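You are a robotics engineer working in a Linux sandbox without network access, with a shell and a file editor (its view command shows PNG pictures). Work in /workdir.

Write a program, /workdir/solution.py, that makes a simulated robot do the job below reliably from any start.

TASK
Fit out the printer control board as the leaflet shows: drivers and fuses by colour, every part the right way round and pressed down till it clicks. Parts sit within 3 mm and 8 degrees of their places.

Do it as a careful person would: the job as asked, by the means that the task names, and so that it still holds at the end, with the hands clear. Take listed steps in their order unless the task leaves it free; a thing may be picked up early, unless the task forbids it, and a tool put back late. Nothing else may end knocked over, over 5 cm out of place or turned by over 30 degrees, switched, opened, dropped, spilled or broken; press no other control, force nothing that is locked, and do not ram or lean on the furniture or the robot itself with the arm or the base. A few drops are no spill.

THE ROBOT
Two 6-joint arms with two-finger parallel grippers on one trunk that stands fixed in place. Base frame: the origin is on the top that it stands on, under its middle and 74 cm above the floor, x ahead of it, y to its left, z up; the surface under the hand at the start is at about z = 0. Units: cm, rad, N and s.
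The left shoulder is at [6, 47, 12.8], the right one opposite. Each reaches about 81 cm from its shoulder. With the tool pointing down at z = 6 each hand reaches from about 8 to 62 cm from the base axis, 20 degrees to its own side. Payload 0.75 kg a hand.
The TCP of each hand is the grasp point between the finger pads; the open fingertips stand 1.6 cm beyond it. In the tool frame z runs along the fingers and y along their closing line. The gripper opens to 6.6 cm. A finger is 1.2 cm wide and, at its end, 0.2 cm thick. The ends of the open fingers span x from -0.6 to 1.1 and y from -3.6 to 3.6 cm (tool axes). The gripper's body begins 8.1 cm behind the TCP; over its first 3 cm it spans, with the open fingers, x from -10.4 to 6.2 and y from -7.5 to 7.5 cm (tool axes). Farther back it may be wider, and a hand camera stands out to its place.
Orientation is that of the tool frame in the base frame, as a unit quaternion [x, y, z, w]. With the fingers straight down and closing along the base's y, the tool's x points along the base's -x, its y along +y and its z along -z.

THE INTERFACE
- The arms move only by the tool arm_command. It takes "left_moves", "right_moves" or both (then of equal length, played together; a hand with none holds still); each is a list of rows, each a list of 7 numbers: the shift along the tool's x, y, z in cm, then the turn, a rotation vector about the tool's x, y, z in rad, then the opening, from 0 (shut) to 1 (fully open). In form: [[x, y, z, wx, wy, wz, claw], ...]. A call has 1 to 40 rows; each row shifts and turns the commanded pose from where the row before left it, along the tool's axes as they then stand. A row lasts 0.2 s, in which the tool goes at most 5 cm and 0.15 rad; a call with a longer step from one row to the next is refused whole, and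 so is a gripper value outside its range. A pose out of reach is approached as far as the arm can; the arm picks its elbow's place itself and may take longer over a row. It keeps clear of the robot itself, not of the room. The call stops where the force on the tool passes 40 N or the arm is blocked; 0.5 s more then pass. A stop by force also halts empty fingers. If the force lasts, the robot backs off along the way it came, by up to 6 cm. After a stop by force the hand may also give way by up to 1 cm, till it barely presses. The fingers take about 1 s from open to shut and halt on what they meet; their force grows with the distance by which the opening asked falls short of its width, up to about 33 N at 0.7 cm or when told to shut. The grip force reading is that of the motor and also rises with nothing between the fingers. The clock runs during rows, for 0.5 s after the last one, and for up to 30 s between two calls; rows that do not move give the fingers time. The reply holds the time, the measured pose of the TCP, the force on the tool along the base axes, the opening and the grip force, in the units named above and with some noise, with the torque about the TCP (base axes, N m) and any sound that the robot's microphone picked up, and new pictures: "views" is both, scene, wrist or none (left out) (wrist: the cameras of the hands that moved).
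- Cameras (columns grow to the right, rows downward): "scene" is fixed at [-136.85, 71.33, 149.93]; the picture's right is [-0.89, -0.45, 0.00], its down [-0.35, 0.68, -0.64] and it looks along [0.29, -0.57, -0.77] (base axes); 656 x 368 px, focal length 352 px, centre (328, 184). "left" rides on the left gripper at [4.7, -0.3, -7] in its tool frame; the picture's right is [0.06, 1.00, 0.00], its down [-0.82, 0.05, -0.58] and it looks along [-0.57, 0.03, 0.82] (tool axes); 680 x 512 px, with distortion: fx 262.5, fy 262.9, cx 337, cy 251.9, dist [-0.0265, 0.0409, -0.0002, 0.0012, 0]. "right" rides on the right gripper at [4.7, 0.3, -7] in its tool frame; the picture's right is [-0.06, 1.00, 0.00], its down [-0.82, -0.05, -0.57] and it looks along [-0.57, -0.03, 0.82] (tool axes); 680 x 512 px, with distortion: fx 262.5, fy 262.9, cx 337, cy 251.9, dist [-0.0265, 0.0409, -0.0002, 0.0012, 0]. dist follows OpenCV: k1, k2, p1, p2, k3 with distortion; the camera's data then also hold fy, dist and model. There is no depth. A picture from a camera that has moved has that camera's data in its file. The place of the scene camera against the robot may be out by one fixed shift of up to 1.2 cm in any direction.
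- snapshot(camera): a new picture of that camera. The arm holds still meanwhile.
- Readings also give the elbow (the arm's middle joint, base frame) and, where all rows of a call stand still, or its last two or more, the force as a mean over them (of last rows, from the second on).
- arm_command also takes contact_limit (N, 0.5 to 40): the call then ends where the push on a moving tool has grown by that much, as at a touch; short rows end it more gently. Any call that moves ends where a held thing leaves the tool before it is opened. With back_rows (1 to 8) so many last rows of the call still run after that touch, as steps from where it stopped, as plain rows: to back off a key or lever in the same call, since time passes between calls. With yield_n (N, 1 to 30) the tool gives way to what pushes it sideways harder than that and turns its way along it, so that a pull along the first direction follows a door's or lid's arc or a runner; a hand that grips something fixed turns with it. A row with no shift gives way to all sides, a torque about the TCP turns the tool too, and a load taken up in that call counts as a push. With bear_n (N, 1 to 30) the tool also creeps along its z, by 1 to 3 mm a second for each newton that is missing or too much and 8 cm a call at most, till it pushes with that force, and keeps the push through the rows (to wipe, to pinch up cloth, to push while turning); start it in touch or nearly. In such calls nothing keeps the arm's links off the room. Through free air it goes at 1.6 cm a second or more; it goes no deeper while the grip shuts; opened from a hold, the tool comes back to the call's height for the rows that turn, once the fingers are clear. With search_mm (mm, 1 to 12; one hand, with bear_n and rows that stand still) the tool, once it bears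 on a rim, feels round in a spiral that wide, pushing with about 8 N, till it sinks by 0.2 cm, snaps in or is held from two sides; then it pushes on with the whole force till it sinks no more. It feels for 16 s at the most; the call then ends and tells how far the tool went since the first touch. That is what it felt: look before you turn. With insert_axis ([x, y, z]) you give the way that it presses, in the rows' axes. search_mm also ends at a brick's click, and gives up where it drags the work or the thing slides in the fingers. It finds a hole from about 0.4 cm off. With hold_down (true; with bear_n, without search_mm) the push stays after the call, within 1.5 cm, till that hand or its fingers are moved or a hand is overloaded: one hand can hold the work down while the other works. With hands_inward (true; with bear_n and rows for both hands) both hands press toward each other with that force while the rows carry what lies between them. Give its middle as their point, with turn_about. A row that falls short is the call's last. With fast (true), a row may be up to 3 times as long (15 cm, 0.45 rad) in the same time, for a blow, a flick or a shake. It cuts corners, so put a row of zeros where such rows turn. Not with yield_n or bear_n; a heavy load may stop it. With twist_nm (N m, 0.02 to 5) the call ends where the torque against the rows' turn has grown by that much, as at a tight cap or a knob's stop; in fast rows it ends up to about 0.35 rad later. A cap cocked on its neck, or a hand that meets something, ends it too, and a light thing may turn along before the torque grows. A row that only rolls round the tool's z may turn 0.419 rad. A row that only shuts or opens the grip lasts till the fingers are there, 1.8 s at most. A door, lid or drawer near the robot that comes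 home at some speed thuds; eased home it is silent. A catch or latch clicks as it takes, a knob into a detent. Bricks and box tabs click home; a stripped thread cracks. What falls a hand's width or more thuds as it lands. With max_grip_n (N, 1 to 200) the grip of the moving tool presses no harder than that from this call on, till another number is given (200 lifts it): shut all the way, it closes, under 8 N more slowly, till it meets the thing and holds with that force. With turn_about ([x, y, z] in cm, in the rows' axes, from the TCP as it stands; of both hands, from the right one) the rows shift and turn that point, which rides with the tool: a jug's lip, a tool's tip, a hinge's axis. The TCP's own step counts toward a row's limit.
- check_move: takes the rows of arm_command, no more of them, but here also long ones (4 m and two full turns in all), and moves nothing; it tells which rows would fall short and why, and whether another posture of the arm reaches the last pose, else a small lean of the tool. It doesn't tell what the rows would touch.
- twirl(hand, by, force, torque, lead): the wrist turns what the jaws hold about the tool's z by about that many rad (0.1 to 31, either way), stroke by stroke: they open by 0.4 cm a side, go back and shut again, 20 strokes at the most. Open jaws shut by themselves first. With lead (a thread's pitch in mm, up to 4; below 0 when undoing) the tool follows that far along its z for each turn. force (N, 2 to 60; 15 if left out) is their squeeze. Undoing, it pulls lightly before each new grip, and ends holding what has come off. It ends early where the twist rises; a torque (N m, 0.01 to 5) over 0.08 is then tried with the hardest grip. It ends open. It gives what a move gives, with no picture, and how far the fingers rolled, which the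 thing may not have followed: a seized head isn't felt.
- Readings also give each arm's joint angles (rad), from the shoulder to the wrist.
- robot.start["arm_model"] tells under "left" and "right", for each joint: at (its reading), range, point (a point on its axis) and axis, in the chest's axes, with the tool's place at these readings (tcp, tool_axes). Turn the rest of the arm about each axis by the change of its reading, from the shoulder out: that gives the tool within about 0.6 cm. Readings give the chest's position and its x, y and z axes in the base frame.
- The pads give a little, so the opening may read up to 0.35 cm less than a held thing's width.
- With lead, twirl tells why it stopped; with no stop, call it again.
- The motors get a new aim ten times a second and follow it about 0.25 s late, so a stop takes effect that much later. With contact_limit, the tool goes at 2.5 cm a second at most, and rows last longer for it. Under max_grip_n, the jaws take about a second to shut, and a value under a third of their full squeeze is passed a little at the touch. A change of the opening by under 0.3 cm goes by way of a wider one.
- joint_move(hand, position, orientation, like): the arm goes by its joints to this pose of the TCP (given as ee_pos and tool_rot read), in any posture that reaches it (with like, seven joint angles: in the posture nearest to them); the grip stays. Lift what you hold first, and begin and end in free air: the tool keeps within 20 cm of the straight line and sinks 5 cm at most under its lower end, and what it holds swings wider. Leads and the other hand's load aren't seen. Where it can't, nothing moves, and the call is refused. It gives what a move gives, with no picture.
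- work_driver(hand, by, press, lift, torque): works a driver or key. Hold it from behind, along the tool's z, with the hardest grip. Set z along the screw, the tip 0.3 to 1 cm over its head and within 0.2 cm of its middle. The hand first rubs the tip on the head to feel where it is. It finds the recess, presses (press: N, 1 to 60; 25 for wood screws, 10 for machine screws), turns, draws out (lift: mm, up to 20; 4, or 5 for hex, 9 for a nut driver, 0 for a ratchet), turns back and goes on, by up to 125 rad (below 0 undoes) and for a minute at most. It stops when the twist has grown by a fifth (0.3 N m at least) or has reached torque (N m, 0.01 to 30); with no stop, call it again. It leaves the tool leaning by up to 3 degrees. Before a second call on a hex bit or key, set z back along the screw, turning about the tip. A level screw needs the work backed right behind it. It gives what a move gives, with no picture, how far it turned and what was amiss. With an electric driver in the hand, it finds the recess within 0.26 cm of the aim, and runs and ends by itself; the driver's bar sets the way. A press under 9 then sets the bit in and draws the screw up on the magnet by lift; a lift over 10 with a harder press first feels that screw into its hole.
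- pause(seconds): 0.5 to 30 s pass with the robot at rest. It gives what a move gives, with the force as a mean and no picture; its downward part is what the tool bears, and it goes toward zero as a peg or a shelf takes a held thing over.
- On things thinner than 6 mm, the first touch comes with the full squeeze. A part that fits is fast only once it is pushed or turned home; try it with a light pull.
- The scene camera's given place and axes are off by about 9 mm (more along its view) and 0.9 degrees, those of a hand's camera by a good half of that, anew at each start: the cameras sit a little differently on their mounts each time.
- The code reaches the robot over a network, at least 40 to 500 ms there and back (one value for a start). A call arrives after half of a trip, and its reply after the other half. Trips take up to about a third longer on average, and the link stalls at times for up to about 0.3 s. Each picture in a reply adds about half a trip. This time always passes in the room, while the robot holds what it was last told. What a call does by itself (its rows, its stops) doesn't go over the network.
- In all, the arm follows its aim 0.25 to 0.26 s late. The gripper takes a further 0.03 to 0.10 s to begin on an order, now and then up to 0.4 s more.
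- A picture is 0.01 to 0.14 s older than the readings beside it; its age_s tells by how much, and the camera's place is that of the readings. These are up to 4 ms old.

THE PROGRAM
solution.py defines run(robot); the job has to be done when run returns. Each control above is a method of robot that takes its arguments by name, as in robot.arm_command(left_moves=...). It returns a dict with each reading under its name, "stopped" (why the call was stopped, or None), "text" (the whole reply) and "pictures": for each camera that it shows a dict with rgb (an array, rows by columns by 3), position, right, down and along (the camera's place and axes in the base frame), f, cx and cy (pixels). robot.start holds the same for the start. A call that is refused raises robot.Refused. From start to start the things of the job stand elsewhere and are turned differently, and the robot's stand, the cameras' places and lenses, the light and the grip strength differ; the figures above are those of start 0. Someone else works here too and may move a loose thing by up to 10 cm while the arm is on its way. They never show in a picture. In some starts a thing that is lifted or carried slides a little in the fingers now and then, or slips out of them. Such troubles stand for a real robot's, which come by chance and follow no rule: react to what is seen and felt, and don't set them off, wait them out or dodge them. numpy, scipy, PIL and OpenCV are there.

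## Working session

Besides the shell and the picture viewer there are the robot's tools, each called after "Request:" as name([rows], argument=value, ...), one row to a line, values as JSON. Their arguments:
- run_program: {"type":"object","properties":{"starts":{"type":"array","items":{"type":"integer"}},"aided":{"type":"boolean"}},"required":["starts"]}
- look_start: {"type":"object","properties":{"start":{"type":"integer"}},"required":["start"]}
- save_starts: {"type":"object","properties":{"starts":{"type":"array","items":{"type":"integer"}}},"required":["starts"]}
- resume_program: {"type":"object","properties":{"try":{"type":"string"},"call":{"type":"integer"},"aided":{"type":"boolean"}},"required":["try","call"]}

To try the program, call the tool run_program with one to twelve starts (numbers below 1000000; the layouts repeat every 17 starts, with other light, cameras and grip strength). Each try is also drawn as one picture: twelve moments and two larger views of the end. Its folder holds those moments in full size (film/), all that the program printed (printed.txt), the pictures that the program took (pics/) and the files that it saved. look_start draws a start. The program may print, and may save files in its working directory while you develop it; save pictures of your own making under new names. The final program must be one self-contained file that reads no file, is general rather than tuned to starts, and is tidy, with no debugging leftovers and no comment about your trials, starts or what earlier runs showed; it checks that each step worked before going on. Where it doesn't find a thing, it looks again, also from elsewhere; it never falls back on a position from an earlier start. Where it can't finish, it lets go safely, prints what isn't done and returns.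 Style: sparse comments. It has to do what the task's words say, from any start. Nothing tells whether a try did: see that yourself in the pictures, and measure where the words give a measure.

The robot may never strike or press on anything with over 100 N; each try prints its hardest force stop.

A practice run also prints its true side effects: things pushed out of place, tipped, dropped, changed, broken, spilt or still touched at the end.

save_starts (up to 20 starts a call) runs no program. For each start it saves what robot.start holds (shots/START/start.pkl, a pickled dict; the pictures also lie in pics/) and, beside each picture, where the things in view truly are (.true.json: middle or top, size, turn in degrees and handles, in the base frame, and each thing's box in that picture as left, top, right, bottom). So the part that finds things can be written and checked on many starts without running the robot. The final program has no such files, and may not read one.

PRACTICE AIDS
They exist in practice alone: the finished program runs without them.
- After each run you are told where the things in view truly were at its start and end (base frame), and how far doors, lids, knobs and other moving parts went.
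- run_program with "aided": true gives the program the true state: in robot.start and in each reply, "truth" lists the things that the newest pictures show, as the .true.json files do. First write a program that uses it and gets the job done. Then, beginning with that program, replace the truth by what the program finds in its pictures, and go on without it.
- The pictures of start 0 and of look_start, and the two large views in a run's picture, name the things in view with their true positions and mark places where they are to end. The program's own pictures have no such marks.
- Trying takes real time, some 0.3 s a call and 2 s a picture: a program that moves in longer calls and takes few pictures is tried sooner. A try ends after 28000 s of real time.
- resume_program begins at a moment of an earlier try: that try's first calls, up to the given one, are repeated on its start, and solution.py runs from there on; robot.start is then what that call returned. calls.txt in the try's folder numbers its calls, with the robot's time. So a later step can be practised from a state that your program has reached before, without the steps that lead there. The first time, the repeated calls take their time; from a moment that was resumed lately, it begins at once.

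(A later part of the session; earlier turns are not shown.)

```bash
cd /workdir; cat src/h_plan.py
```

```text
from g_scene import *

# ---------------------------------------------------------------- choosing a grasp


@functools.lru_cache
def grasps(kind):
    """Ways to hold a part, in families of one width and direction: (width, hands in the part's frame, costs)."""
    shape, families = kind.shape, []
    for axis in (0, 1):
        across, width = 1 - axis, float(shape.size[axis])
        outer = shape.boxes[shape.boxes[:, 1, axis] > shape.hi[axis] - 0.05]
        face = np.zeros((3600, 3))
        face[:, [across, 2]] = (np.indices((60, 60)).reshape(2, -1).T + 0.5) / 60
        face = (shape.lo + face * shape.size) * (1 - np.eye(3)[axis])
        inside = (outer[:, None, 0] < face) & (face < outer[:, None, 1])
        face = face[inside[..., [across, 2]].all(2).any(0)]
        for sign, tilt in itertools.product((1, -1), np.arange(-180, 180, 7.5) * DEG):
            closing = sign * np.eye(3)[axis]
            along = rot(tilt * closing) @ -Z
            R = np.c_[np.cross(closing, along), closing, along]
            x, _, z = (face @ R).T
            tips = np.array([(x.mean() + side, 0, z.min() + depth) for side in (0, -0.25, 0.25, -0.5, 0.5)
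                             for depth in (0.2, 0.27, 0.34, 0.42, 0.5, 0.6, 0.7, 0.8, 0.9, 1.05, 1.2, 1.5)])
            back, aside = tips[:, 2:] - z, x - tips[:, :1]
            touch = (back > 0) & (aside > -0.485 - 0.36 * back) & (aside < 0.485 + 0.2 * back)
            area = touch.sum(1) * shape.size[across] * shape.size[2] / 3600
            off_axis = abs(touch @ face[:, across]) / (touch.sum(1) + 1)
            costs = 1 / np.sqrt(np.minimum(area, 1.2) + 1e-3) + 1.5 * off_axis + 0.15 * back.max(1)
            costs += 2 * np.maximum(back.min(1) - 0.25, 0) + 0.3 * abs(tips[:, 0] - x.mean())
            order = [k for k in np.argsort(costs) if area[k] > 0.03]
            if order:
                families.append((width, np.array([frame(R @ tips[k], R) for k in order]), costs[order]))
    return families


def strain(arm, hand):
    """A cost for a slanted hand and for joints near their ends; infinite out of reach."""
    slant = np.arccos(max(-1, min(-hand[2, 2], 1))) / DEG
    joints = arm.reach(hand, 0.05) if slant < 62 else None
    if joints is None or arm.reach(raised(hand, 3), 0.02) is None:
        return np.inf
    return (slant / 42) ** 2 + 0.5 * np.exp(-abs(joints[:, None] - LIMITS) / 0.2).sum()


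def roomy(space, hands, width):
    """For some hands close to each other, whether there is room for them, shut on a part."""
    balls = hand_balls(width)
    if space.room(hands[0], balls) < -1.5:
        return np.zeros(len(hands), bool)
    tips = (balls[balls[:, 2] > -0.5, :3] @ hands[:, :3, :3].mT + hands[:, None, :3, 3]).reshape(-1, 3)
    near = space.distances(tips[:1])[:, 0] < 5
    return space.distances(tips, near).min(0, initial=1).reshape(len(hands), -1).min(1) > 0.06


def squeeze(space, hand, width):
    """A cost for how tight it is where the open hand comes straight down, and the opening that suits best."""
    options = [(np.inf, width)]
    for play in (0.55, 0.35, 0.2):
        balls, room = hand_balls(width + 2 * play), 0.4
        for height in (0, 0.5, 1.2, 2.4):
            room = min(room, space.room(raised(hand, height), balls, 0.4))
            if room < 0.03:
                break
        else:
            options.append((0.1 / (room + 0.05) + 0.12 / play, width + 2 * play))
            if room > 0.39:
                break
    return min(options)


NO_PLAN = SimpleNamespace(cost=np.inf)
COST = operator.attrgetter("cost")


def plan_moves(arms, kind, start, goals, space, failed=()):
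    """For each goal, the cheapest arm and grasp that take a part there; grasps like those that failed cost more."""
    usable, plans = [], []
    for (width, hands, costs), arm in itertools.product(grasps(kind), arms):
        if (first := strain(arm, start @ hands[0])) < np.inf:
            first += sum(np.exp(-norm(gap(hands[0], grasp)[3:]) / 0.5) for grasp in failed)
            fits = roomy(space, start @ hands, width)
            if fits.any():
                usable.append((arm, width, hands[fits], first + costs[fits], {}))
    for goal in goals:
        best = NO_PLAN
        seconds = [strain(arm, goal @ hands[0]) for arm, _, hands, *_ in usable]
        for second, (arm, width, hands, costs, taking) in sorted(zip(seconds, usable), key=lambda each: each[0] + each[1][3][0]):
            for k in np.flatnonzero(roomy(space, goal @ hands, width))[:16] if second + costs[0] + 0.9 < best.cost else ():
                if k not in taking and second + costs[k] + 0.9 < best.cost:
                    taking[k] = squeeze(space, start @ hands[k], width)
                if k in taking and (cost := second + costs[k] + taking[k][0]) + 0.45 < best.cost:
                    leaving, loose = squeeze(space, goal @ hands[k], width)
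                    best = min(best, SimpleNamespace(cost=cost + leaving, arm=arm, grasp=hands[k], width=width,
                                                     wide=taking[k][1], loose=loose, goal=goal), key=COST)
        plans.append(best)
    return plans


def stopovers(kind, spots):
    """Poses in which a part rests on the table, each with a cost for how easily it would tip."""
    for up in UPS[:6]:
        heights = kind.shape.vertices @ up
        slender = np.ptp(heights) / sorted(np.ptp(kind.shape.vertices[heights < heights.min() + 0.16], axis=0) + 0.01)[1]
        if slender < 3.5:
            for spot, yaw in itertools.product(spots, range(0, 360, 30)):
                R = lying((up + 0.05 * Z) / norm(up + 0.05 * Z), yaw * DEG)
                yield 0.3 * slender, frame(spot + np.ptp(heights) / 2 * Z - R @ kind.shape.middle, R)


def plan_stopover(arms, kind, start, seats, space, spots, failed):
    """The move to the pose on the table from which a part gets best to its seat."""
    costs, poses = zip(*stopovers(kind, spots))
    onward = np.min([list(map(COST, plan_moves(arms, kind, seat, poses, space))) for seat in seats], 0)
    plans = plan_moves(arms, kind, start, poses, space, failed)
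    best = np.argmin([0.5 * plan.cost + cost + min(later, 30) for plan, cost, later in zip(plans, costs, onward)])
    return plans[best], onward[best]


# ---------------------------------------------------------------- a way off the board for a part that is stuck in it

def over_pcb(points):
    return (abs(points[..., :2]) < PLATE.boxes[1, 1, :2] + 0.1).all(-1)


def way_off(outline, fingers, space):
    """The cost and the steps of the way that slides points of a part and of the fingers off the PCB."""
    pivot, step = outline.mean(0) * (1, 1, 0), 0.125
    cells = np.dstack(np.meshgrid(np.arange(-14, 14, step), np.arange(-10, 10, step), 0, indexing="ij")) + pivot % step
    points, yaws = np.vstack([outline, fingers]) - pivot, np.arange(-5, 6) * 15 * DEG
    rooms = {z: space.distances(cells.reshape(-1, 3) + z * Z).min(0).reshape(cells.shape[:2]) for z in set(points[:, 2].round(2))}
    tolls, free = [], []
    for turned in (points @ rot(-yaw * Z) for yaw in yaws):
        room = np.min([np.roll(rooms[z], -np.rint(point[:2] / step).astype(int), (0, 1))
                       for point, z in zip(turned, points[:, 2].round(2))], 0)
        tolls.append(step * (1 + (0.25 / np.maximum(room + 0.05, 0.02)) ** 2))
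        free.append(~np.any([over_pcb(cells + point) for point in turned[:len(outline)]], 0))
    (columns, rows), tolls = cells.shape[:2], np.ravel(tolls)
    lengths = {1: 1, rows: 1, rows - 1: 1.4, rows + 1: 1.4, rows * columns: 2}
    graph = diags([(tolls[k:] + tolls[:-k]) / 2 * length for k, length in lengths.items()], list(lengths), format="csr")
    costs, onward, _ = dijkstra(graph, False, np.flatnonzero(free), True, min_only=True)
    nodes = [len(yaws) // 2 * rows * columns + norm(cells - pivot, axis=2).argmin()]
    while onward[nodes[-1]] >= 0:
        nodes.append(onward[nodes[-1]])
    return costs[nodes[0]], [frame(cells[i, j], rot(yaws[k] * Z)) @ frame(-pivot)
                             for k, i, j in zip(*np.unravel_index(nodes, np.shape(free)))]


def plan_slide(arms, kind, start, board, space, fittings, failed):
    """The arm, the upright grasp on a part's top and the hand's way that bring the part off the board."""
    shape, best = kind.shape, NO_PLAN
    top = shape.boxes[shape.boxes[:, 1, 2] > shape.hi[2] - 0.45]
    lo, hi = top[:, 0].min(0), top[:, 1].max(0)
    corners = carry(inv(board) @ start, ring(*shape.middle[:2], *shape.size[:2], 0)) * (1, 1, 0) + (PCB + 0.05) * Z
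    outline = np.linspace(corners, np.roll(corners, 1, 0), 6, endpoint=False).reshape(-1, 3)
    lowest = max(lo[2], PCB - start[2, 3]) + 0.1
    for axis, height in itertools.product((0, 1), np.unique(np.minimum(lowest + np.array([0, 0.25, 0.65]), hi[2] - 0.3))):
        width, closing = float(hi[axis] - lo[axis]), np.eye(3)[axis]
        hands = [frame((*(lo + hi)[:2] / 2, height), np.c_[np.cross(Z, sign * closing), sign * closing, -Z]) for sign in (1, -1)]
        if squeeze(space, start @ hands[0], width)[0] == np.inf:
            continue
        fingers = carry(inv(board) @ start @ hands[0], hand_balls(width)[:, :3])
        toll, steps = way_off(outline, fingers[fingers[:, 2] < 3], fittings)
        for arm, hand in itertools.product(arms, hands):
            way = [board @ step @ inv(board) @ start @ hand for step in steps]
            sideways = sum(abs((b - a)[:3, 3] @ a[:3, 0]) for a, b in zip(way, way[1:])) / (0.125 * len(way))
            taking, wide = squeeze(space, way[0], width)
            cost = 0.15 * toll + taking + 2 * sideways + 0.6 / (hi[2] - height) + max(strain(arm, each) for each in way)
            cost += sum(norm(gap(hand, grasp)) < 0.2 for grasp in failed) * 1.5
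            best = min(best, SimpleNamespace(cost=cost, arm=arm, grasp=hand, width=width, wide=wide, loose=wide, way=way), key=COST)
    return best
```

```bash
cd /workdir; cat src/i_bench.py; cat src/b_models.py
```

```text
from h_plan import *

# ---------------------------------------------------------------- what is known of the bench, and looking at it

TABLE = (np.eye(4), (-50, -99, -5), (99, 99, 0), "mat")
ROBOT = [(np.eye(4), (-9, -5.5, 0), (5.5, 5.5, 40), "mat")] + [
    (on_table(6, y, yaw * DEG), (-radius, -0.42 * radius, 0), (radius, 0.42 * radius, top), "black")
    for y in (-47, 47) for radius, top in ((7.5, 18), (10.5, 2)) for yaw in (0, 45, 90, 135)]
SURE = 1.9
LOOKOUTS = {"left": [(37, 28), (37, 17), (37, 6), (17, 6), (17, 17), (19, 26)],
            "right": [(37, -42), (37, -31), (37, -20), (37, -9), (16, -9), (14, -20), (16, -29), (24, -41)]}
# Close looks: how the hand leans, and where the top of the part is in the hand's frame.
STANCES = [(-15, (0.5, 0, 2.2)), (0, (-1.5, 0, 2.4)), (0, (0.5, 0, 4.5)), (18, (-0.5, 0, 3)), (-30, (0.5, 0, 4)),
           (35, (0, 0, 4))]


class Trouble(Exception):
    """A step that did not work."""


class Part:
    def __init__(self, name, kind, seat, base=None):
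        self.name, self.kind, self.seat, self.base = name, kind, seat, base
        self.pose = self.held = None
        self.seen = self.fitted = self.clicked = self.cleared = False
        self.grip = self.searches = self.offers = self.presses = 0
        self.failed, self.leads, self.not_at, self.trouble = [], [], [], "not reached"

    @property
    def middle(self):
        return carry(self.pose, self.kind.shape.middle)

    def doubt(self, lead):
        return -lead.promise * 0.6 ** sum(norm((lead.middle - point)[:2]) < 1.5 for point in self.not_at)

    def mistaken_for(self, other):
        """Whether this part has only been guessed at, in the place that is now taken to be another's."""
        placed = isinstance(other, Part) and self.pose is not None and other.pose is not None
        return placed and not self.seen and norm((self.middle - other.middle)[:2]) < 1.5

    def box(self):
        margin = 0.15 * (self.held is not None)
        return self.pose, self.kind.shape.lo - margin, self.kind.shape.hi + margin, self.kind.colour


def parts_in_order():
    """The leaflet's steps."""
    def plugged(name):
        return Part(name, KINDS[name], frame((*SOCKETS[name].middle[:2], PCB)))

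    drivers = [plugged(f"{colour} driver") for colour in DRIVER_X]
    sinks = [Part(f"heat sink of the {each.name}", KINDS["heat sink"], raised(each.seat, 0.76), each) for each in drivers]
    others = ["radio", *(f"{colour} fuse" for colour in FUSE_X), "wide plug", "narrow plug", "relay", "stick", "card"]
    return [*drivers, *sinks, *map(plugged, others)]


class Bench:
    def __init__(self, robot):
        self.arms = [Arm(robot, side) for side in ("left", "right")]
        self.board, self.parts = Board(self.arms), parts_in_order()
        self.holders, self.leaflets, self.clutter, self.lookouts = {}, [], [], []
        self.working = None

    def boxes(self, *without):
        boxes = [TABLE, *ROBOT, *self.leaflets, *self.clutter]
        if self.board.place is not None:
            boxes += [box for shape in (PLATE, *FITTINGS) if shape not in without for box in shape.placed(self.board.pose)]
        boxes += [box for number, pose in self.holders.items() if number not in without for box in HOLDERS[number].placed(pose)]
        return boxes + [part.box() for part in self.parts
                        if part.pose is not None and part not in without and not any(map(part.mistaken_for, without))]

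    def space(self, *without):
        return Space(self.boxes(*without))

    def free_spots(self, part):
        """Places on the mat near the board with much room round them."""
        room = cv2.distanceTransform((~footprint(self.boxes(part)[1:], 0)).astype(np.uint8), cv2.DIST_L2, 5) * CELL
        worth, spots = np.minimum(room, 4) - 0.06 * norm((GRID - (30, 0)) * (1, 2), axis=2), []
        for _ in range(3):
            spots.append(np.r_[GRID.reshape(-1, 2)[worth.argmax()], 0])
            worth[norm(GRID - spots[-1][:2], axis=2) < 10] = -9
        return spots

    @staticmethod
    def parked(arm):
        return arm.reach(frame((27, 36 * arm.sign, 20), facing(-60 * arm.sign * DEG)))

    def go(self, arm, joints, opening=None, views="none"):
        """Moves an arm through free air, the other one out of the way."""
        if joints is None:
            raise Trouble("out of reach")
        if self.working not in (None, arm):
            self.go(self.working, self.parked(self.working), OPEN)
        self.working, opening = arm, arm.opening if opening is None else opening
        space = self.space(*(part for part in self.parts if part.held is not None))
        if stopped := arm.follow(route(arm, joints, space, opening), opening, views):
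            raise Trouble(stopped)

    def look(self, arm, joints):
        self.go(arm, joints, OPEN, views="wrist")
        return arm.view()

    def get_bearings(self):
        """Looks over the whole bench with both hands, and calibrates the arms on the board."""
        views, near = [], []
        for arm in self.arms:
            arm.jump(self.parked(arm))
        for arm in self.arms:
            own = [self.look(arm, arm.reach(frame((x, y, 15.5), facing(-90 * arm.sign * DEG)))) for x, y in LOOKOUTS[arm.side]]
            arm.learn_camera(own)
            views += own
            own = [view for view in own if abs(view.camera[1, 3]) < 26]
            self.board.locate(own)
            for yaw, lean, roll in np.array([(-90, -25, 0), (-10, 0, 15), (-160, -10, -15)]) * DEG:
                R = facing(yaw * arm.sign, lean) @ rot(roll * arm.sign * X)
                joints = arm.reach(frame(self.board.pose[:3, 3] + (0, 3 * arm.sign, 2) - R @ (2.5, 0, 8), R))
                if joints is not None:
                    own.append(self.look(arm, joints))
                    views.append(own[-1])
            near += own
        fitting = self.board.measure(near)
        say("board", self.board.place * (1, 1, 57.3), fitting)  # DEV
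        note("calib", place=self.board.place, arms={a.side: dict(errors=a.errors, gain=a.gain, blur=a.blur, mount=a.mount) for a in self.arms})  # DEV
        if fitting < 3:
            raise Trouble("the board was not found")
        self.lookouts = [(view.arm, view.joints) for view in views]
        return views

    def candidates(self, views, kinds, allowed=True):
        """What might be a part of some kinds in some pictures, each with its promise."""
        trays = [HOLDERS[number].placed(pose)[0] for number, pose in self.holders.items()]
        chart = Chart(views, 1 + 1.3 * footprint(PLATE.placed(self.board.pose), 0) + 0.6 * footprint(trays, 0))
        allowed = allowed & ~footprint(ROBOT + self.leaflets, 1) & (abs(GRID - (28, -6)) < (29, 43)).all(2)
        bulky = Space(ROBOT + [box for box in self.clutter if min(box[2][:2]) > 1.75])
        known, space, found = self.boxes(), self.space(), []
        for kind in kinds:
            for point in chart.spots(kind.colour, known, allowed)[:12]:
                if best := best_views(views, point, 3):
                    lead = recognise(best, kind, point, space, False, self.slots(kind, point))
                    lead.promise = max(lead.score + 2, 0.1) * (0.4 if bulky.distances(point[None]).min() < 1.5 else 1)
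                    if lead.fit < 0.2:
                        lead.pose, lead.middle = frame(point - 0.7 * Z), point
                    found.append(lead)
        return found

    def take_stock(self, views):
        """Finds the holders, the leaflet, the loose parts and what else lies about."""
        loose = [part for part in self.parts if not part.fitted]
        for part in loose:
            part.pose, part.seen = None, False
        chart = Chart(views, 0.6)
        self.holders, self.leaflets, self.clutter = self.holders | chart.holders(), chart.leaflets(), []
        self.clutter = chart.clutter(self.boxes()[1:])
        found = self.candidates(views, dict.fromkeys(part.kind for part in loose))
        for part in loose:
            part.leads = [lead for lead in found if lead.kind is part.kind]
            if part.kind.name == "card" and 0 in self.holders and not part.not_at:
                part.pose = self.holders[0] @ SLOTS["card"][0]
        for part, lead in sorted(((part, lead) for part in loose for lead in part.leads), key=lambda pair: Part.doubt(*pair)):
            free = all(other.pose is None or norm((other.middle - lead.middle)[:2]) > 1.5 for other in loose)
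            if part.pose is None and lead.fit > 0.2 and free:
                part.pose, part.leads = lead.pose, [other for other in part.leads if other is not lead]
        self.clutter = []
        self.clutter = chart.clutter(self.boxes()[1:])
        note("stock", views=[v.index for v in views], boxes=self.boxes())  # DEV

    def slots(self, kind, point):
        """The poses near a point in which a part would stand in the holder or in the board."""
        poses = [self.board.pose @ part.seat for part in self.parts if part.kind is kind and not part.fitted]
        poses += [self.holders[0] @ slot for slot in SLOTS.get(kind.name.split()[-1], ()) if 0 in self.holders]
        return [T for T in poses if norm((T[:3, 3] - point)[:2]) < 2]

    def viewpoint(self, part, views):
        """An arm and its joints for a close, free look at a part from another side than before."""
        point = part.middle
        top = np.r_[point[:2], max(carry(part.pose, part.kind.shape.corners)[:, 2].max(), 1.2)]
        others, space, options = self.space(part), self.space(), []
        sides = [(view.camera[:2, 3] - point[:2]) / (view.camera[2, 3] - point[2]) for view in views]
        for arm, yaw, (rank, (lean, spot)) in itertools.product(self.arms, range(0, 360, 20), enumerate(STANCES)):
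            R = facing(yaw * DEG, lean * DEG)
            hand = frame(top - R @ spot, R)
            joints = arm.reach(hand, 0.05)
            if joints is not None and all(view.arm is arm for view in views):
                eye = arm.camera(joints)[:3, 3]
                alike = sum(np.exp(-(norm((eye - point)[:2] / (eye - point)[2] - side) / 0.55) ** 2) for side in sides)
                travel = 0.15 * abs(joints - arm.joints).max() + 0.5 * (arm is not self.working) - 0.05 * arm.sign * point[1]
                from_behind = part.kind.marked_in_front * part.pose[:3, 1] @ (eye - point) / norm(eye - point)
                options.append((0.15 * rank + 4 * alike + travel + 1.5 * from_behind, arm, joints, hand, eye))
        best = (np.inf, None, None)
        for cost, arm, joints, hand, eye in sorted(options, key=lambda option: option[0]):
            if cost < best[0] and space.room(hand, hand_balls(OPEN)) > 0.9:
                hidden = others.cast(eye, ring(*point[:2], 1.6, 1.6, (point[2] + top[2]) / 2) - eye)[1] < 0.97
                best = min(best, (cost + 3 * hidden.mean(), arm, joints), key=lambda option: option[0])
        return best[1:]

    def place_holders(self, views, point):
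        """Corrects the poses of the holders near a point by their slots."""
        for number, pose in self.holders.items():
            if Space(HOLDERS[number].placed(pose)).distances(point[None]).min() < 3:
                space, T = self.space(number), pose
                prior = inv(doubt_about(pose[:3, 3], pose, np.eye(3), (0.4, 0.4, 0.02), (0.001, 0.001, 0.04)))
                for resolution in (4, 10):
                    slots = [slot for slot in map(Shape, zip(HOLDERS[number].solids[1:]))]
                    pairs = [(Crop(view, carry(T, slot.middle), 3, resolution, space), slot)
                             for slot in slots for view in best_views(views, carry(T, slot.middle), 2)]
                    T = refine(pairs, T, prior, pose, slack=0.05)[0]
                say("holder", number, gap(T, pose)[[0, 1, 5]] * (10, 10, 57), quiet=True)  # DEV
                self.holders[number] = on_table(*T[:2, 3], heading(T))

    def examine(self, part):
        """Takes close looks at where a part is thought to be, till they leave no doubt; gives what they show."""
        kind, views = part.kind, [self.look(*self.viewpoint(part, []))]
        while len(views) < 4:
            views.append(self.look(*self.viewpoint(part, views)))
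            if len(views) == 2:
                self.place_holders(views, part.middle)
            for _ in range(2):
                point = part.middle
                found = recognise(views, kind, point, self.space(part), True, self.slots(kind, point), [part.pose])
                report("exam", part, found, views, point=point, boxes=self.boxes(part), hints=[part.pose, *self.slots(kind, point)])  # DEV
                if found.belief < 0.6 * SURE:
                    return found
                part.pose = found.pose
                if norm((found.middle - point)[:2]) < 0.9:
                    break
            if found.belief > SURE and found.lead > 0.5:
                break
        return found

    def follow_leads(self, part, count):
        """Examines a part's pose and its likeliest leads, and keeps the best; less is asked after each vain search."""
        leads = sorted(part.leads, key=part.doubt)
        poses, part.leads = [part.pose] * (part.pose is not None) + [lead.pose for lead in leads[:count]], leads[count:]
        best = SimpleNamespace(belief=max(SURE - 0.15 * part.searches, 1.5), pose=None)
        for part.pose in poses:
            point, found = part.middle, self.examine(part)
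            best = max(best, found, key=lambda each: each.belief)
            if best.belief > SURE:
                break
            part.not_at.append(point)
        part.pose, part.seen = best.pose, best.pose is not None
        if part.seen:
            self.clutter = [box for box in self.clutter if Space([box]).distances(part.middle[None]).min() > 0.3]
            for other in self.parts:
                other.pose = None if other.mistaken_for(part) else other.pose
        return part.seen

    def find(self, part):
        """Makes sure of a part's pose: where it was, else near by, else anywhere."""
        if part.pose is not None:
            last = part.middle
            if self.follow_leads(part, 0 if part.seen else min(sum(lead.promise > 3 for lead in part.leads), 2)):
                return
            nearest = sorted(self.lookouts, key=lambda at: norm(carry(at[0].hand(at[1]), 15 * Z - 2 * X) - last))[:4]
            views = [self.look(*at) for at in sorted(nearest, key=lambda at: at[0] is not self.working)]
            part.leads += self.candidates(views, [part.kind], norm(GRID - last[:2], axis=2) < 15)
        if not self.follow_leads(part, 5):
            part.searches += 1
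            self.take_stock([self.look(*at) for at in self.lookouts])
            raise Trouble("not found")

    def board_in(self, view):
        """The board's pose as one picture shows it."""
        pose, pairs = self.board.pose, []
        for owner, shape in self.board.features.items():
            point = carry(pose, shape.middle)
            if norm(point - view.camera[:3, 3]) < 22 and view.window(carry(inv(view.camera) @ pose, shape.corners), 0):
                pairs.append((Crop(view, point, norm(shape.size) / 2 + 0.8, 40, self.space(owner)), shape))
        doubt = doubt_about(view.arm.hand(view.joints)[:3, 3], pose, np.eye(3), 0.15, 0.006)
        return refine(pairs, refine(pairs, pose, inv(doubt), rounds=4, soften=1.5)[0], inv(doubt), pose, slack=0.025)[0]

    def track(self, part, view, pivot, axes, shifts, turns, offsets=((0, 0, 0),)):
        """Fits a part in one picture, near where it is thought to be."""
        patches, found = [Patch(view, part.kind, part.middle, 40, self.space(part))], []
        doubt = doubt_about(pivot, part.pose, axes, shifts, turns)
        for T in (frame(axes @ offset) @ part.pose for offset in offsets):
            found.append(adjust(patches, part.kind, adjust(patches, part.kind, T, doubt, soften=1.5).pose, doubt, T))
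        return max(found, key=lambda each: each.score)
from a_geom import *

# ---------------------------------------------------------------- colours, with the mat scaled to MAT

MAT = np.array([140, 160, 150], np.float32)
# hue and its range in degrees, least and most saturation, least and most brightness
COLOURS = {
    "pink": (342, 7, 0.2, 0.55, 70, 280), "red": (2, 5, 0.33, 1, 45, 270), "orange": (25, 5, 0.55, 1, 70, 280),
    "brown": (26, 6, 0.2, 0.8, 35, 170), "yellow": (51, 5, 0.45, 1, 55, 280), "green": (132, 5, 0.35, 0.8, 55, 230),
    "teal": (180, 5, 0.42, 0.85, 45, 220), "blue": (218, 7, 0.38, 1, 35, 230), "purple": (262, 9, 0.3, 0.75, 45, 220),
    "gold": (42, 10, 0.3, 0.9, 40, 260), "white": (0, 180, 0, 0.08, 75, 290), "metal": (0, 180, 0, 0.14, 45, 290),
    "black": (0, 180, 0, 0.2, 0, 75), "grey": (215, 30, 0.04, 0.22, 20, 135), "hole": (0, 180, 0, 1, 0, 70),
    "copper": (40, 25, 0, 0.8, 10, 150), "tin": (45, 60, 0, 0.1, 70, 290), "steel": (0, 180, 0, 0.15, 20, 330),
    "mat": (152, 10, 0.1, 0.16, 100, 210), "tray": (211, 12, 0.08, 0.16, 65, 150), "lacquer": (148, 8, 0.1, 0.7, 40, 130),
    "mirror": (0, 180, 0, 1, 0, 290),
}


def nearest_shade(rgb, limits):
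    """For rows of pixels, the nearest colours within the limits of a named colour."""
    hue, spread, pale, deep, dark, light = np.array(limits, np.float32).T
    h, s, v = cv2.split(cv2.cvtColor(np.maximum(rgb, 0.01, dtype=np.float32), cv2.COLOR_RGB2HSV))
    off = (h - hue + 180) % 360 - 180
    kept = np.clip(off, -spread, spread)
    saturation = np.clip(s * np.cos((off - kept) * DEG), pale, deep)
    value = np.clip(v * (2 - s) / (2 - saturation), dark, light)
    return cv2.cvtColor(cv2.merge([(hue + kept) % 360, saturation, value]), cv2.COLOR_HSV2RGB)


def likeness(rgb, colour):
    miss = ((rgb - nearest_shade(rgb, COLOURS[colour])) ** 2).sum(2)
    high, low = rgb.max(2), rgb.min(2)
    if COLOURS[colour][2] < 0.1:
        return np.exp(-miss / 72)
    return np.exp(-miss / (2 * (2.5 + 0.06 * (high - low)) ** 2)) * np.clip((high - low - 10) / 12, 0, 1)


# ---------------------------------------------------------------- the board (x right, y back, z from the table)

PCB = 1.5
DRIVER_X = {"purple": -7.5, "red": -4.2, "yellow": -0.9, "pink": 2.4}
FUSE_X = {"brown": 0.6, "red": 3.1, "blue": 5.6}


def board_socket(x, y, w, d, height, paint, wall=0.18):
    return socket(x, y, w, d, PCB, PCB + height, paint, wall)


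SOCKETS = {
    **{f"{colour} driver": Shape([board_socket(x + dx, 3.4, 0.478, 2.255, 0.6, paint, 0.13)
                                  for dx, paint in ((-0.635, "white"), (0.635, colour))])
       for colour, x in DRIVER_X.items()},
    **{f"{colour} fuse": Shape([board_socket(x, -3.8, 0.61, 1.945, 0.66, colour, 0.165)])
       for colour, x in FUSE_X.items()},
    "radio": Shape([board_socket(7.2, 3.6, 1.41, 0.86, 0.6, "yellow")]),
    "wide plug": Shape([board_socket(-7.2, -4, 3.29, 1.18, 0.81, "green")]),
    "narrow plug": Shape([board_socket(-2.8, -4, 1.77, 1.17, 0.81, "green")]),
    "relay": Shape([board_socket(8.4, -3.6, 1.3, 1.8, 0.72, "orange", 0.19)]),
    "stick": Shape([board_socket(-7.6, -0.2, 1.66, 0.87, 1.02, "metal", 0.16)]),
    "card": Shape([board_socket(7.0, 0, 2.88, 0.62, 1.2, "metal", 0.16)]),
}
CHIPS = [Shape([block(-1, -0.3, 1.6, 1.6, PCB, PCB + 0.09, "black")])] + [
    Shape([block(x + dx, -0.85, 0.63, 0.69, PCB, PCB + 0.19, "black") for dx in (0, 1)]) for x in (-4.88, 2.93)]
CAPACITORS = Shape([block(x + 1.72, 4.5, 0.6, 0.6, PCB, PCB + 0.7, "mirror") for x in DRIVER_X.values()])
FITTINGS = [*SOCKETS.values(), *CHIPS, CAPACITORS]
PLATE = Shape([block(0, 0, 22, 14, 0, 0.7, "mirror"), block(0, 0, 20, 12.4, 0.7, PCB, "lacquer")])

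# ---------------------------------------------------------------- the parts, upright on z = 0 with the board's axes


def driver(colour):
    pins = [block(x, y, 0.07, 0.07, 0, 0.59, "gold") for x in (-0.635, 0.635) for y in np.linspace(-0.89, 0.89, 8)]
    heads = [block(x, 0, 0.256, 2.03, 0.59, 0.855, paint + " head") for x, paint in ((-0.635, "white"), (0.635, colour))]
    card = block(0, 0, 1.54, 2.03, 0.855, 0.985, colour) + top_mark(-0.585, 0, 0.37, 2.03, 0.985, "white")
    return pins + heads + [card, block(0, 0, 0.57, 0.57, 0.985, 1.06, "black"),
                           block(0, -0.79, 0.22, 0.22, 0.985, 1.06, "metal")]


def heat_sink():
    fins = [block(0.3 * k, 0, 0.108, 1.36, 0.59, 1.6, "blue" if abs(k) == 3 else "blue fin") for k in range(-3, 4)]
    lips = [block(x, 0, 0.17, 1.36, 0, 0.3, "blue") for x in (-0.87, 0.87)]
    return fins + lips + [block(0, 0, 1.91, 1.36, 0.3, 0.59, "blue base"), top_mark(0, 0, 1.57, 1.36, 0, "mirror")]


def radio():
    card = block(0, 0, 2.58, 1.57, 0.82, 0.97, "black") + top_mark(0.95, 0, 0.5, 1.3, 0.97, "copper")
    can = block(-0.37, 0, 1.69, 1.28, 0.97, 1.46, "mirror can") + top_mark(-0.37, 0, 1.69, 1.28, 1.46, "tin")
    return [block(0, 0, 1, 0.5, 0, 0.82, "mirror"), card, can]


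def fuse(colour):
    body = rounded(0, 0, 0.48, 1.88, 0.63, 1.86, colour, 0.03) + top_mark(0, 0, 0.32, 0.7, 1.86, "mirror")
    return [body] + [block(0, y, 0.08, 0.47, 0, 0.63, "metal") for y in (-0.463, 0.463)]


def plug(poles):
    body = rounded(0, 0, 0.757 * poles, 1.29, 0.8, 2.27, "green", 0.03)
    for x in 0.765 * (np.arange(poles) - (poles - 1) / 2):
        body += top_mark(x, 0.143, 0.43, 0.49, 2.27, "hole") + front_mark(x, 1.52, 0.39, 0.39, -0.655, "metal")
    return [body, block(0, 0, 0.757 * poles - 0.24, 0.74, 0, 0.8, "green foot")]


def relay():
    blades = [block(x, y, 0.08, 0.36, 0, 0.72, "metal") for x in (-0.36, 0.36) for y in (-0.453, 0.453)]
    return blades + [rounded(0, 0, 1.54, 1.99, 0.72, 2.89, "orange", 0.04)]


def stick():
    body = rounded(0, 0, 1.66, 0.81, 1.27, 4.47, "teal", 0.08) + front_mark(0, 3.55, 0.83, 0.83, -0.405, "white")
    return [body, block(0, 0, 1.2, 0.45, 0, 1.27, "metal")]


def card():
    head = block(0, 0, 2.36, 0.2, 1.2, 3.19, "black") + front_mark(0, 2.29, 2.06, 1.53, -0.1, "white")
    return [head, block(0, 0, 2.36, 0.2, 0, 1.2, "black foot")]


class Kind:
    """A sort of part; `depth` is how far it goes in, and a reversible one may go in either way round."""

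    def __init__(self, name, solids, colour, depth, reversible=False):
        self.name, self.shape, self.colour, self.depth = name, Shape(solids), colour, depth
        self.telling = [colour] + {"radio": ["tin"], "card": ["white"]}.get(name, ["white"] * ("driver" in name))
        self.good_fit = {"black": 0.6, "green": 1.6}.get(colour, 1.0)
        self.marked_in_front = name.split()[-1] in ("plug", "stick", "card")
        self.turns = [frame(R=rot(turn * Z)) for turn in (0, np.pi)[:1 + reversible]]
        lo, hi = max(self.shape.boxes, key=lambda box: norm(box[1] - box[0]))
        self.lookalikes = [frame((np.eye(3) - R) @ (lo + hi) / 2, R) for R in Rotation.create_group("O").as_matrix()
                           if abs(abs(R @ (hi - lo)) - (hi - lo)).max() < 0.5]

    def turn_between(self, A, B):
        return np.arccos(np.clip(max(((A @ turn)[:3, :3] * B[:3, :3]).sum() for turn in self.turns) / 2 - 0.5, -1, 1))


KINDS = {kind.name: kind for kind in [
    *(Kind(f"{colour} driver", driver(colour), colour, 0.6) for colour in DRIVER_X),
    Kind("heat sink", heat_sink(), "blue", 0.3, True),
    Kind("radio", radio(), "black", 0.6),
    *(Kind(f"{colour} fuse", fuse(colour), colour, 0.65, True) for colour in FUSE_X),
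    Kind("wide plug", plug(4), "green", 0.8),
    Kind("narrow plug", plug(2), "green", 0.8),
    Kind("relay", relay(), "orange", 0.72, True),
    Kind("stick", stick(), "teal", 1.1),
    Kind("card", card(), "black", 1.2),
]}


def holder(width, slots):
    return Shape([block(0, 0, width, 15.6, 0, 0.6, "tray")] + [socket(*slot, 0.6, 0.6 + h, "grey", 0.2) for *slot, h in slots])


HOLDERS = [
    holder(10.4, [(x + dx, y, 0.68, 2.4, 0.6) for x in (-2.4, 2.4) for dx in (-0.635, 0.635) for y in (-0.4, 5)]
           + [(2.8, -5.6, 1.8, 1, 1.1), (-2.6, -5.6, 2.95, 0.75, 1.2)]),
    holder(11.2, [(x, -5.8, 0.68, 2.05, 0.65) for x in (-3.7, 0, 3.7)]
           + [(-2.6, -0.2, 3.35, 1.25, 0.8), (3.4, -0.2, 1.85, 1.25, 0.8), (-2.8, 5.2, 1.45, 0.95, 0.6),
              (3, 5.2, 1.35, 1.85, 0.72)]),
]
SLOTS = {"driver": [frame((x, y, 0.6)) for x in (-2.4, 2.4) for y in (-0.4, 5)], "stick": [frame((2.8, -5.6, 0.6))],
         "card": [frame((-2.6, -5.6, 0.6))]}
```

```bash
cd /workdir; cat dev/hooks.py dev/rep.py dev/summ.py; cat src/f_space.py; ls runs | tail -12
```

```text
import pickle, time, traceback
np.set_printoptions(precision=2, suppress=True, linewidth=200)
LOG = []
T0, LIMIT = time.time(), 2400


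def note(tag, **data):
    LOG[-1].setdefault("notes", []).append((tag, data))
    return len(LOG) - 1


def pack(reply):
    e = dict(reply)
    e["pictures"] = {k: dict(v, rgb=cv2.imencode('.jpg', np.asarray(v['rgb'])[..., ::-1], [1, 95, cv2.IMWRITE_JPEG_SAMPLING_FACTOR, cv2.IMWRITE_JPEG_SAMPLING_FACTOR_444])[1]) for k, v in reply.get("pictures", {}).items()}
    return e


class Recorder:
    def __init__(self, robot):
        self.robot, self.start, self.Refused = robot, robot.start, robot.Refused
        LOG.append(dict(pack(robot.start), call="start", args={}))

    def __getattr__(self, name):
        def call(**args):
            t = time.time()
            if t - T0 > LIMIT: raise TimeoutError("watchdog")
            reply = getattr(self.robot, name)(**args)
            LOG.append(dict(pack(reply), call=name, args=args, real=time.time() - t))
            return reply
        return call


def recorded(job):
    def run(robot):
        t, c = time.time(), time.process_time()
        try:
            job(Recorder(robot))
        except Exception:
            print(traceback.format_exc()[-900:])
        finally:
            pickle.dump(LOG, open("log.pkl", "wb"))
            print("calls", len(LOG), "pics", sum(len(e["pictures"]) for e in LOG), "real %.0f cpu %.0f" % (time.time() - t, time.process_time() - c))
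    return run
cv2.setNumThreads(1)
np.set_printoptions(precision=1, suppress=True, linewidth=200)
NAMES={'motor driver':'driver','wide terminal plug':'wide plug','narrow terminal plug':'narrow plug','radio module':'radio','memory stick':'stick','memory card':'card'}
def kind_of(name):
    for a,b in NAMES.items(): name=name.replace(a,b)
    return KINDS.get(name)
OUT=open('out.txt','w')
def fmt(x): return '%.2f'%x if isinstance(x,(float,np.floating)) else '['+' '.join('%.1f'%v for v in x)+']' if isinstance(x,np.ndarray) and x.ndim==1 else str(x)
def say(*a,quiet=False):
    s='%d '%(len(LOG)-1)+' '.join(map(fmt,a)); print(s,file=OUT,flush=True)
    if not quiet: print(s)
def true_of(kind,p):
    for e in LOG[::-1][:12]:
        if e.get('truth'):
            return min([t for t in e['truth'] if kind_of(t['name']) is kind],key=lambda t:norm(t['centre']-p),default=None)
def report(tag,part,found=None,views=(),**k):
    if tag=='stock':
        return say('stock',*['%s %s;'%(p.kind.name,None if p.pose is None else fmt(p.middle)) for p in part],quiet=True)
    s=[]; plan=k.pop('plan',None)
    if plan: s+=[plan.arm.side,plan.cost,'tip',plan.grasp[:3,3]*10,'dir',plan.grasp[:3,2],'w',plan.width,plan.wide]; k['grasp']=plan.grasp
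    if found:
        t=true_of(part.kind,found.middle); s+=['fit',found.fit,'a',found.agreement,'d',(found.middle-part.middle)*10,'%.0f'%(part.kind.turn_between(found.pose,part.pose)/DEG)]
        if hasattr(found,'lead'): s+=['lead',found.lead,'B',found.belief,'at',found.middle,'t%.0f'%(np.arccos(found.pose[2,2].clip(-1,1))/DEG)]
        if t: s+=['err',(found.middle-t['centre'])*10,'T%d'%t['tilt'],'y%.0f'%((heading(found.pose)/DEG-t['yaw']+180)%360-180)]
    note(tag,name=part.name,kind=part.kind.name,pose=part.pose,held=part.held,found=found and found.pose,fit=found and found.fit,views=[v.index for v in views],**k)
    say(tag,part.name.replace('heat sink of the','sink'),*s,*[x for a,b in k.items() if a not in('boxes','hints','point','goal','seat','grasp') for x in(a,b)],quiet=True)
def wanted(part): return not WANT or any(w in part.name for w in WANT)
WANT=[]
TRIES={}
def give_up(part):
    TRIES[part]=TRIES.get(part,0)+1
    return TRIES[part]>7 or part.searches>1
run=recorded(run)
import sys,re,glob,pickle,numpy as np
for d in sorted(glob.glob('/workdir/runs/%s*'%sys.argv[1])):
    L=pickle.load(open(d+'/slim.pkl','rb')); print('==',d.split('/')[-1],'L',int(d.split('start')[-1])%17); last=None; o=''
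    for l in open(d+'/out.txt'):
        w=l.split(); tag=w[1]
        m=re.match(r'\d+ \w+ ((?:sink )?\w+ (?:driver|fuse|plug)|radio|relay|stick|card)',l)
        if m and tag!='stock' and m[1]!=last: last=m[1]; o+='\n%4s %-12s'%(w[0],last.replace(' driver','D'))
        f=lambda k:re.search(k+r' (\[.*?\]|\S+)',l)[1]
        v=lambda k:np.array(f(k)[1:-1].split(),float)
        if tag=='exam': o+=' E'+f('B')[:-1]
        elif tag in('plan','stage','slide'): o+=' %s%s'%(tag,re.search(r'(left|right) (\S+)',l)[2][:-1])
        elif tag=='grip': o+=' g%.0f'%np.linalg.norm(v('off'))
        elif tag=='held' and float(f('gain'))>.5: o+=' SLID'
        elif tag=='down': o+=' d%.0f/%.0f'%(np.linalg.norm(v('miss')[:2]),v('miss')[2])
        elif tag=='press': o+=' p'+w[2]
        elif tag=='heard': o+=' '+{'snap':'*','pop':'POP'}.get(w[2],w[2])
        elif tag=='done': o+=' OK'
        elif tag in('TROUBLE','STOP','AGAIN','home'): o+=' '+tag+('('+' '.join(w[-3:])+')' if tag=='TROUBLE' else '')
    print(o[1:])
    T={}
    for e in L:
        for t in e.get('truth') or []:
            if re.search('motor driver|fuse$|plug|relay|radio|memory|sink',t['name']) and (t['name']!='heat sink' or t['centre'][2]>2.9 and t['centre'][2]<3.4): T[t['name']+(str(round(t['centre'][1]/1.65)) if t['name']=='heat sink' else '')]=t
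    print('final',' '.join('%s z%.1f T%d;'%(k.replace(' motor','').replace(' terminal','').replace('memory ','').replace('heat ',''),t['centre'][2],t['tilt']) for k,t in T.items() if t['tilt']>1))
from e_board import *

# ---------------------------------------------------------------- free space and ways through it

# Balls (x, y, z, radius) that cover the gripper's rail, camera, bracket and wrist.
BODY = np.array([(x, y, -9.2, 0.8) for x in (-2.1, 1.4) for y in np.linspace(-7.3, 7.3, 9)]
                + [(x, y, z, 0.8) for x, z in ((3.5, -9), (5, -8.5), (5.7, -9.6)) for y in (-0.9, 0.9)]
                + [(x, y, z, 1.2) for x, z in ((-5, -10.3), (-7.3, -10.5), (-9.4, -11), (-10.7, -13), (-11, -15.5))
                   for y in (-2.6, 0, 2.6)]
                + [(0, y, -11.5, 2.2) for y in (-6, 6)] + [(0, 0, z, 5.2) for z in (-15, -19, -23)])


@functools.lru_cache
def hand_balls(width):
    rings = np.vstack([finger(width, side, (0, 0.4, 0.9, 1.5, 2.2, 3, 4, 5.2, 6.8)) for side in (-1, 1)])
    points = np.linspace(rings[:, :2], rings[:, 2:], 4).reshape(-1, 3)
    return np.vstack([np.c_[points, -0.05 * points[:, 2]], BODY])


class Space:
    """Obstacles as boxes, each a frame with its least and most corner and its colour."""

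    def __init__(self, boxes):
        frames, lo, hi, self.colours = map(np.array, zip(*boxes))
        self.axes, self.halves = frames[:, :3, :3], (hi - lo) / 2
        self.middles = frames[:, :3, 3] + np.einsum("kij,kj->ki", self.axes, (lo + hi) / 2)

    def cast(self, origin, rays):
        """For each ray, the colour that it meets first and after how many of its lengths."""
        ahead, spokes = rays.mean(0) / norm(rays.mean(0)), self.middles - origin
        spread = np.arccos(np.min(rays @ ahead / norm(rays, axis=1)) - 1e-9)
        aside = norm(np.cross(spokes, ahead), axis=1) * np.cos(spread) - spokes @ ahead * np.sin(spread)
        near = aside < norm(self.halves, axis=1)
        start, way = -spokes[near, None] @ self.axes[near], rays @ self.axes[near] + 1e-9
        middle, half = -start / way, abs(self.halves[near, None] / way)
        enter, leave = np.maximum.reduce((middle - half).T).T, np.minimum.reduce((middle + half).T).T
        lengths = np.where((0 < enter) & (enter < leave), enter, np.inf)
        return self.colours[near][lengths.argmin(0)], lengths.min(0)

    def distances(self, points, which=slice(None)):
        beyond = abs((points - self.middles[which, None]) @ self.axes[which]) - self.halves[which, None]
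        return norm(np.maximum(beyond, 0), axis=2) + np.minimum(beyond.max(2), 0)

    def room(self, T, balls, enough=3.0):
        """How far balls that ride with a frame stay from the nearest obstacle."""
        points = carry(T, balls[:, :3])
        extent = (abs(self.axes) @ self.halves[..., None])[..., 0] + enough
        near = (abs(points - self.middles[:, None]) < extent[:, None] + balls[:, 3:]).all(2)
        boxes, used = near.any(1), near.any(0)
        return (self.distances(points[used], boxes) - balls[used, 3]).min(initial=enough)


def lifted(arm, joints, height, righting):
    """Joint readings that bring a hand up to a height, upright by a share, and in as far as it must come."""
    hand = arm.hand(joints)
    inward = (np.array([24, 22 * arm.sign, 0]) - hand[:3, 3]) * (1, 1, 0)
    for pull in 0.35 * righting + np.arange(0, 0.6, 0.03):
        shift = pull * inward + max(height - hand[2, 3], 0) * Z
        found = arm.reach(nudge(hand, np.r_[shift, righting * np.cross(Z, hand[:3, 2])]))
        if found is not None and abs(found - joints).max() < 2:
            return found
    return joints - 0.02 * max(height - hand[2, 3], 0) * np.eye(6)[1]


def route(arm, goal, space, opening):
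    """The lowest way to the goal that keeps the hand and its load well clear."""
    balls = np.vstack([hand_balls(arm.width), hand_balls(opening), np.c_[arm.load, np.zeros(len(arm.load))]])
    ends = [arm.hand(joints) for joints in (arm.joints, goal)]
    rooms, tips = np.array([space.room(end, balls) for end in ends]), np.array(ends)[:, :3, 3]
    best = (-np.inf, [])
    for height, righting in ((0, 0), (5, 0), (8, 0), (11, 0), (10, 0.4), (14, 0.7), (19, 1)):
        path = arm.sweep([arm.joints, *(lifted(arm, joints, height, righting) for joints in (arm.joints, goal)), goal])
        hands = [arm.hand(q) for a, b in zip([arm.joints] + path, path) for q in ((a + b) / 2, b)]
        spare = min(space.room(hand, balls) - min(2, *(rooms - 0.3 + 0.2 * norm(tips - hand[:3, 3], axis=1)))
                    for hand in hands)
        best = max(best, (spare, path), key=lambda option: option[0])
        if spare >= 0:
            break
    return best[1]
017_start2
018_start5
019_start2
020_start5
021_start21
021_start23
021_start26
021_start34
022_start20
022_start21
022_start23
022_start27
```

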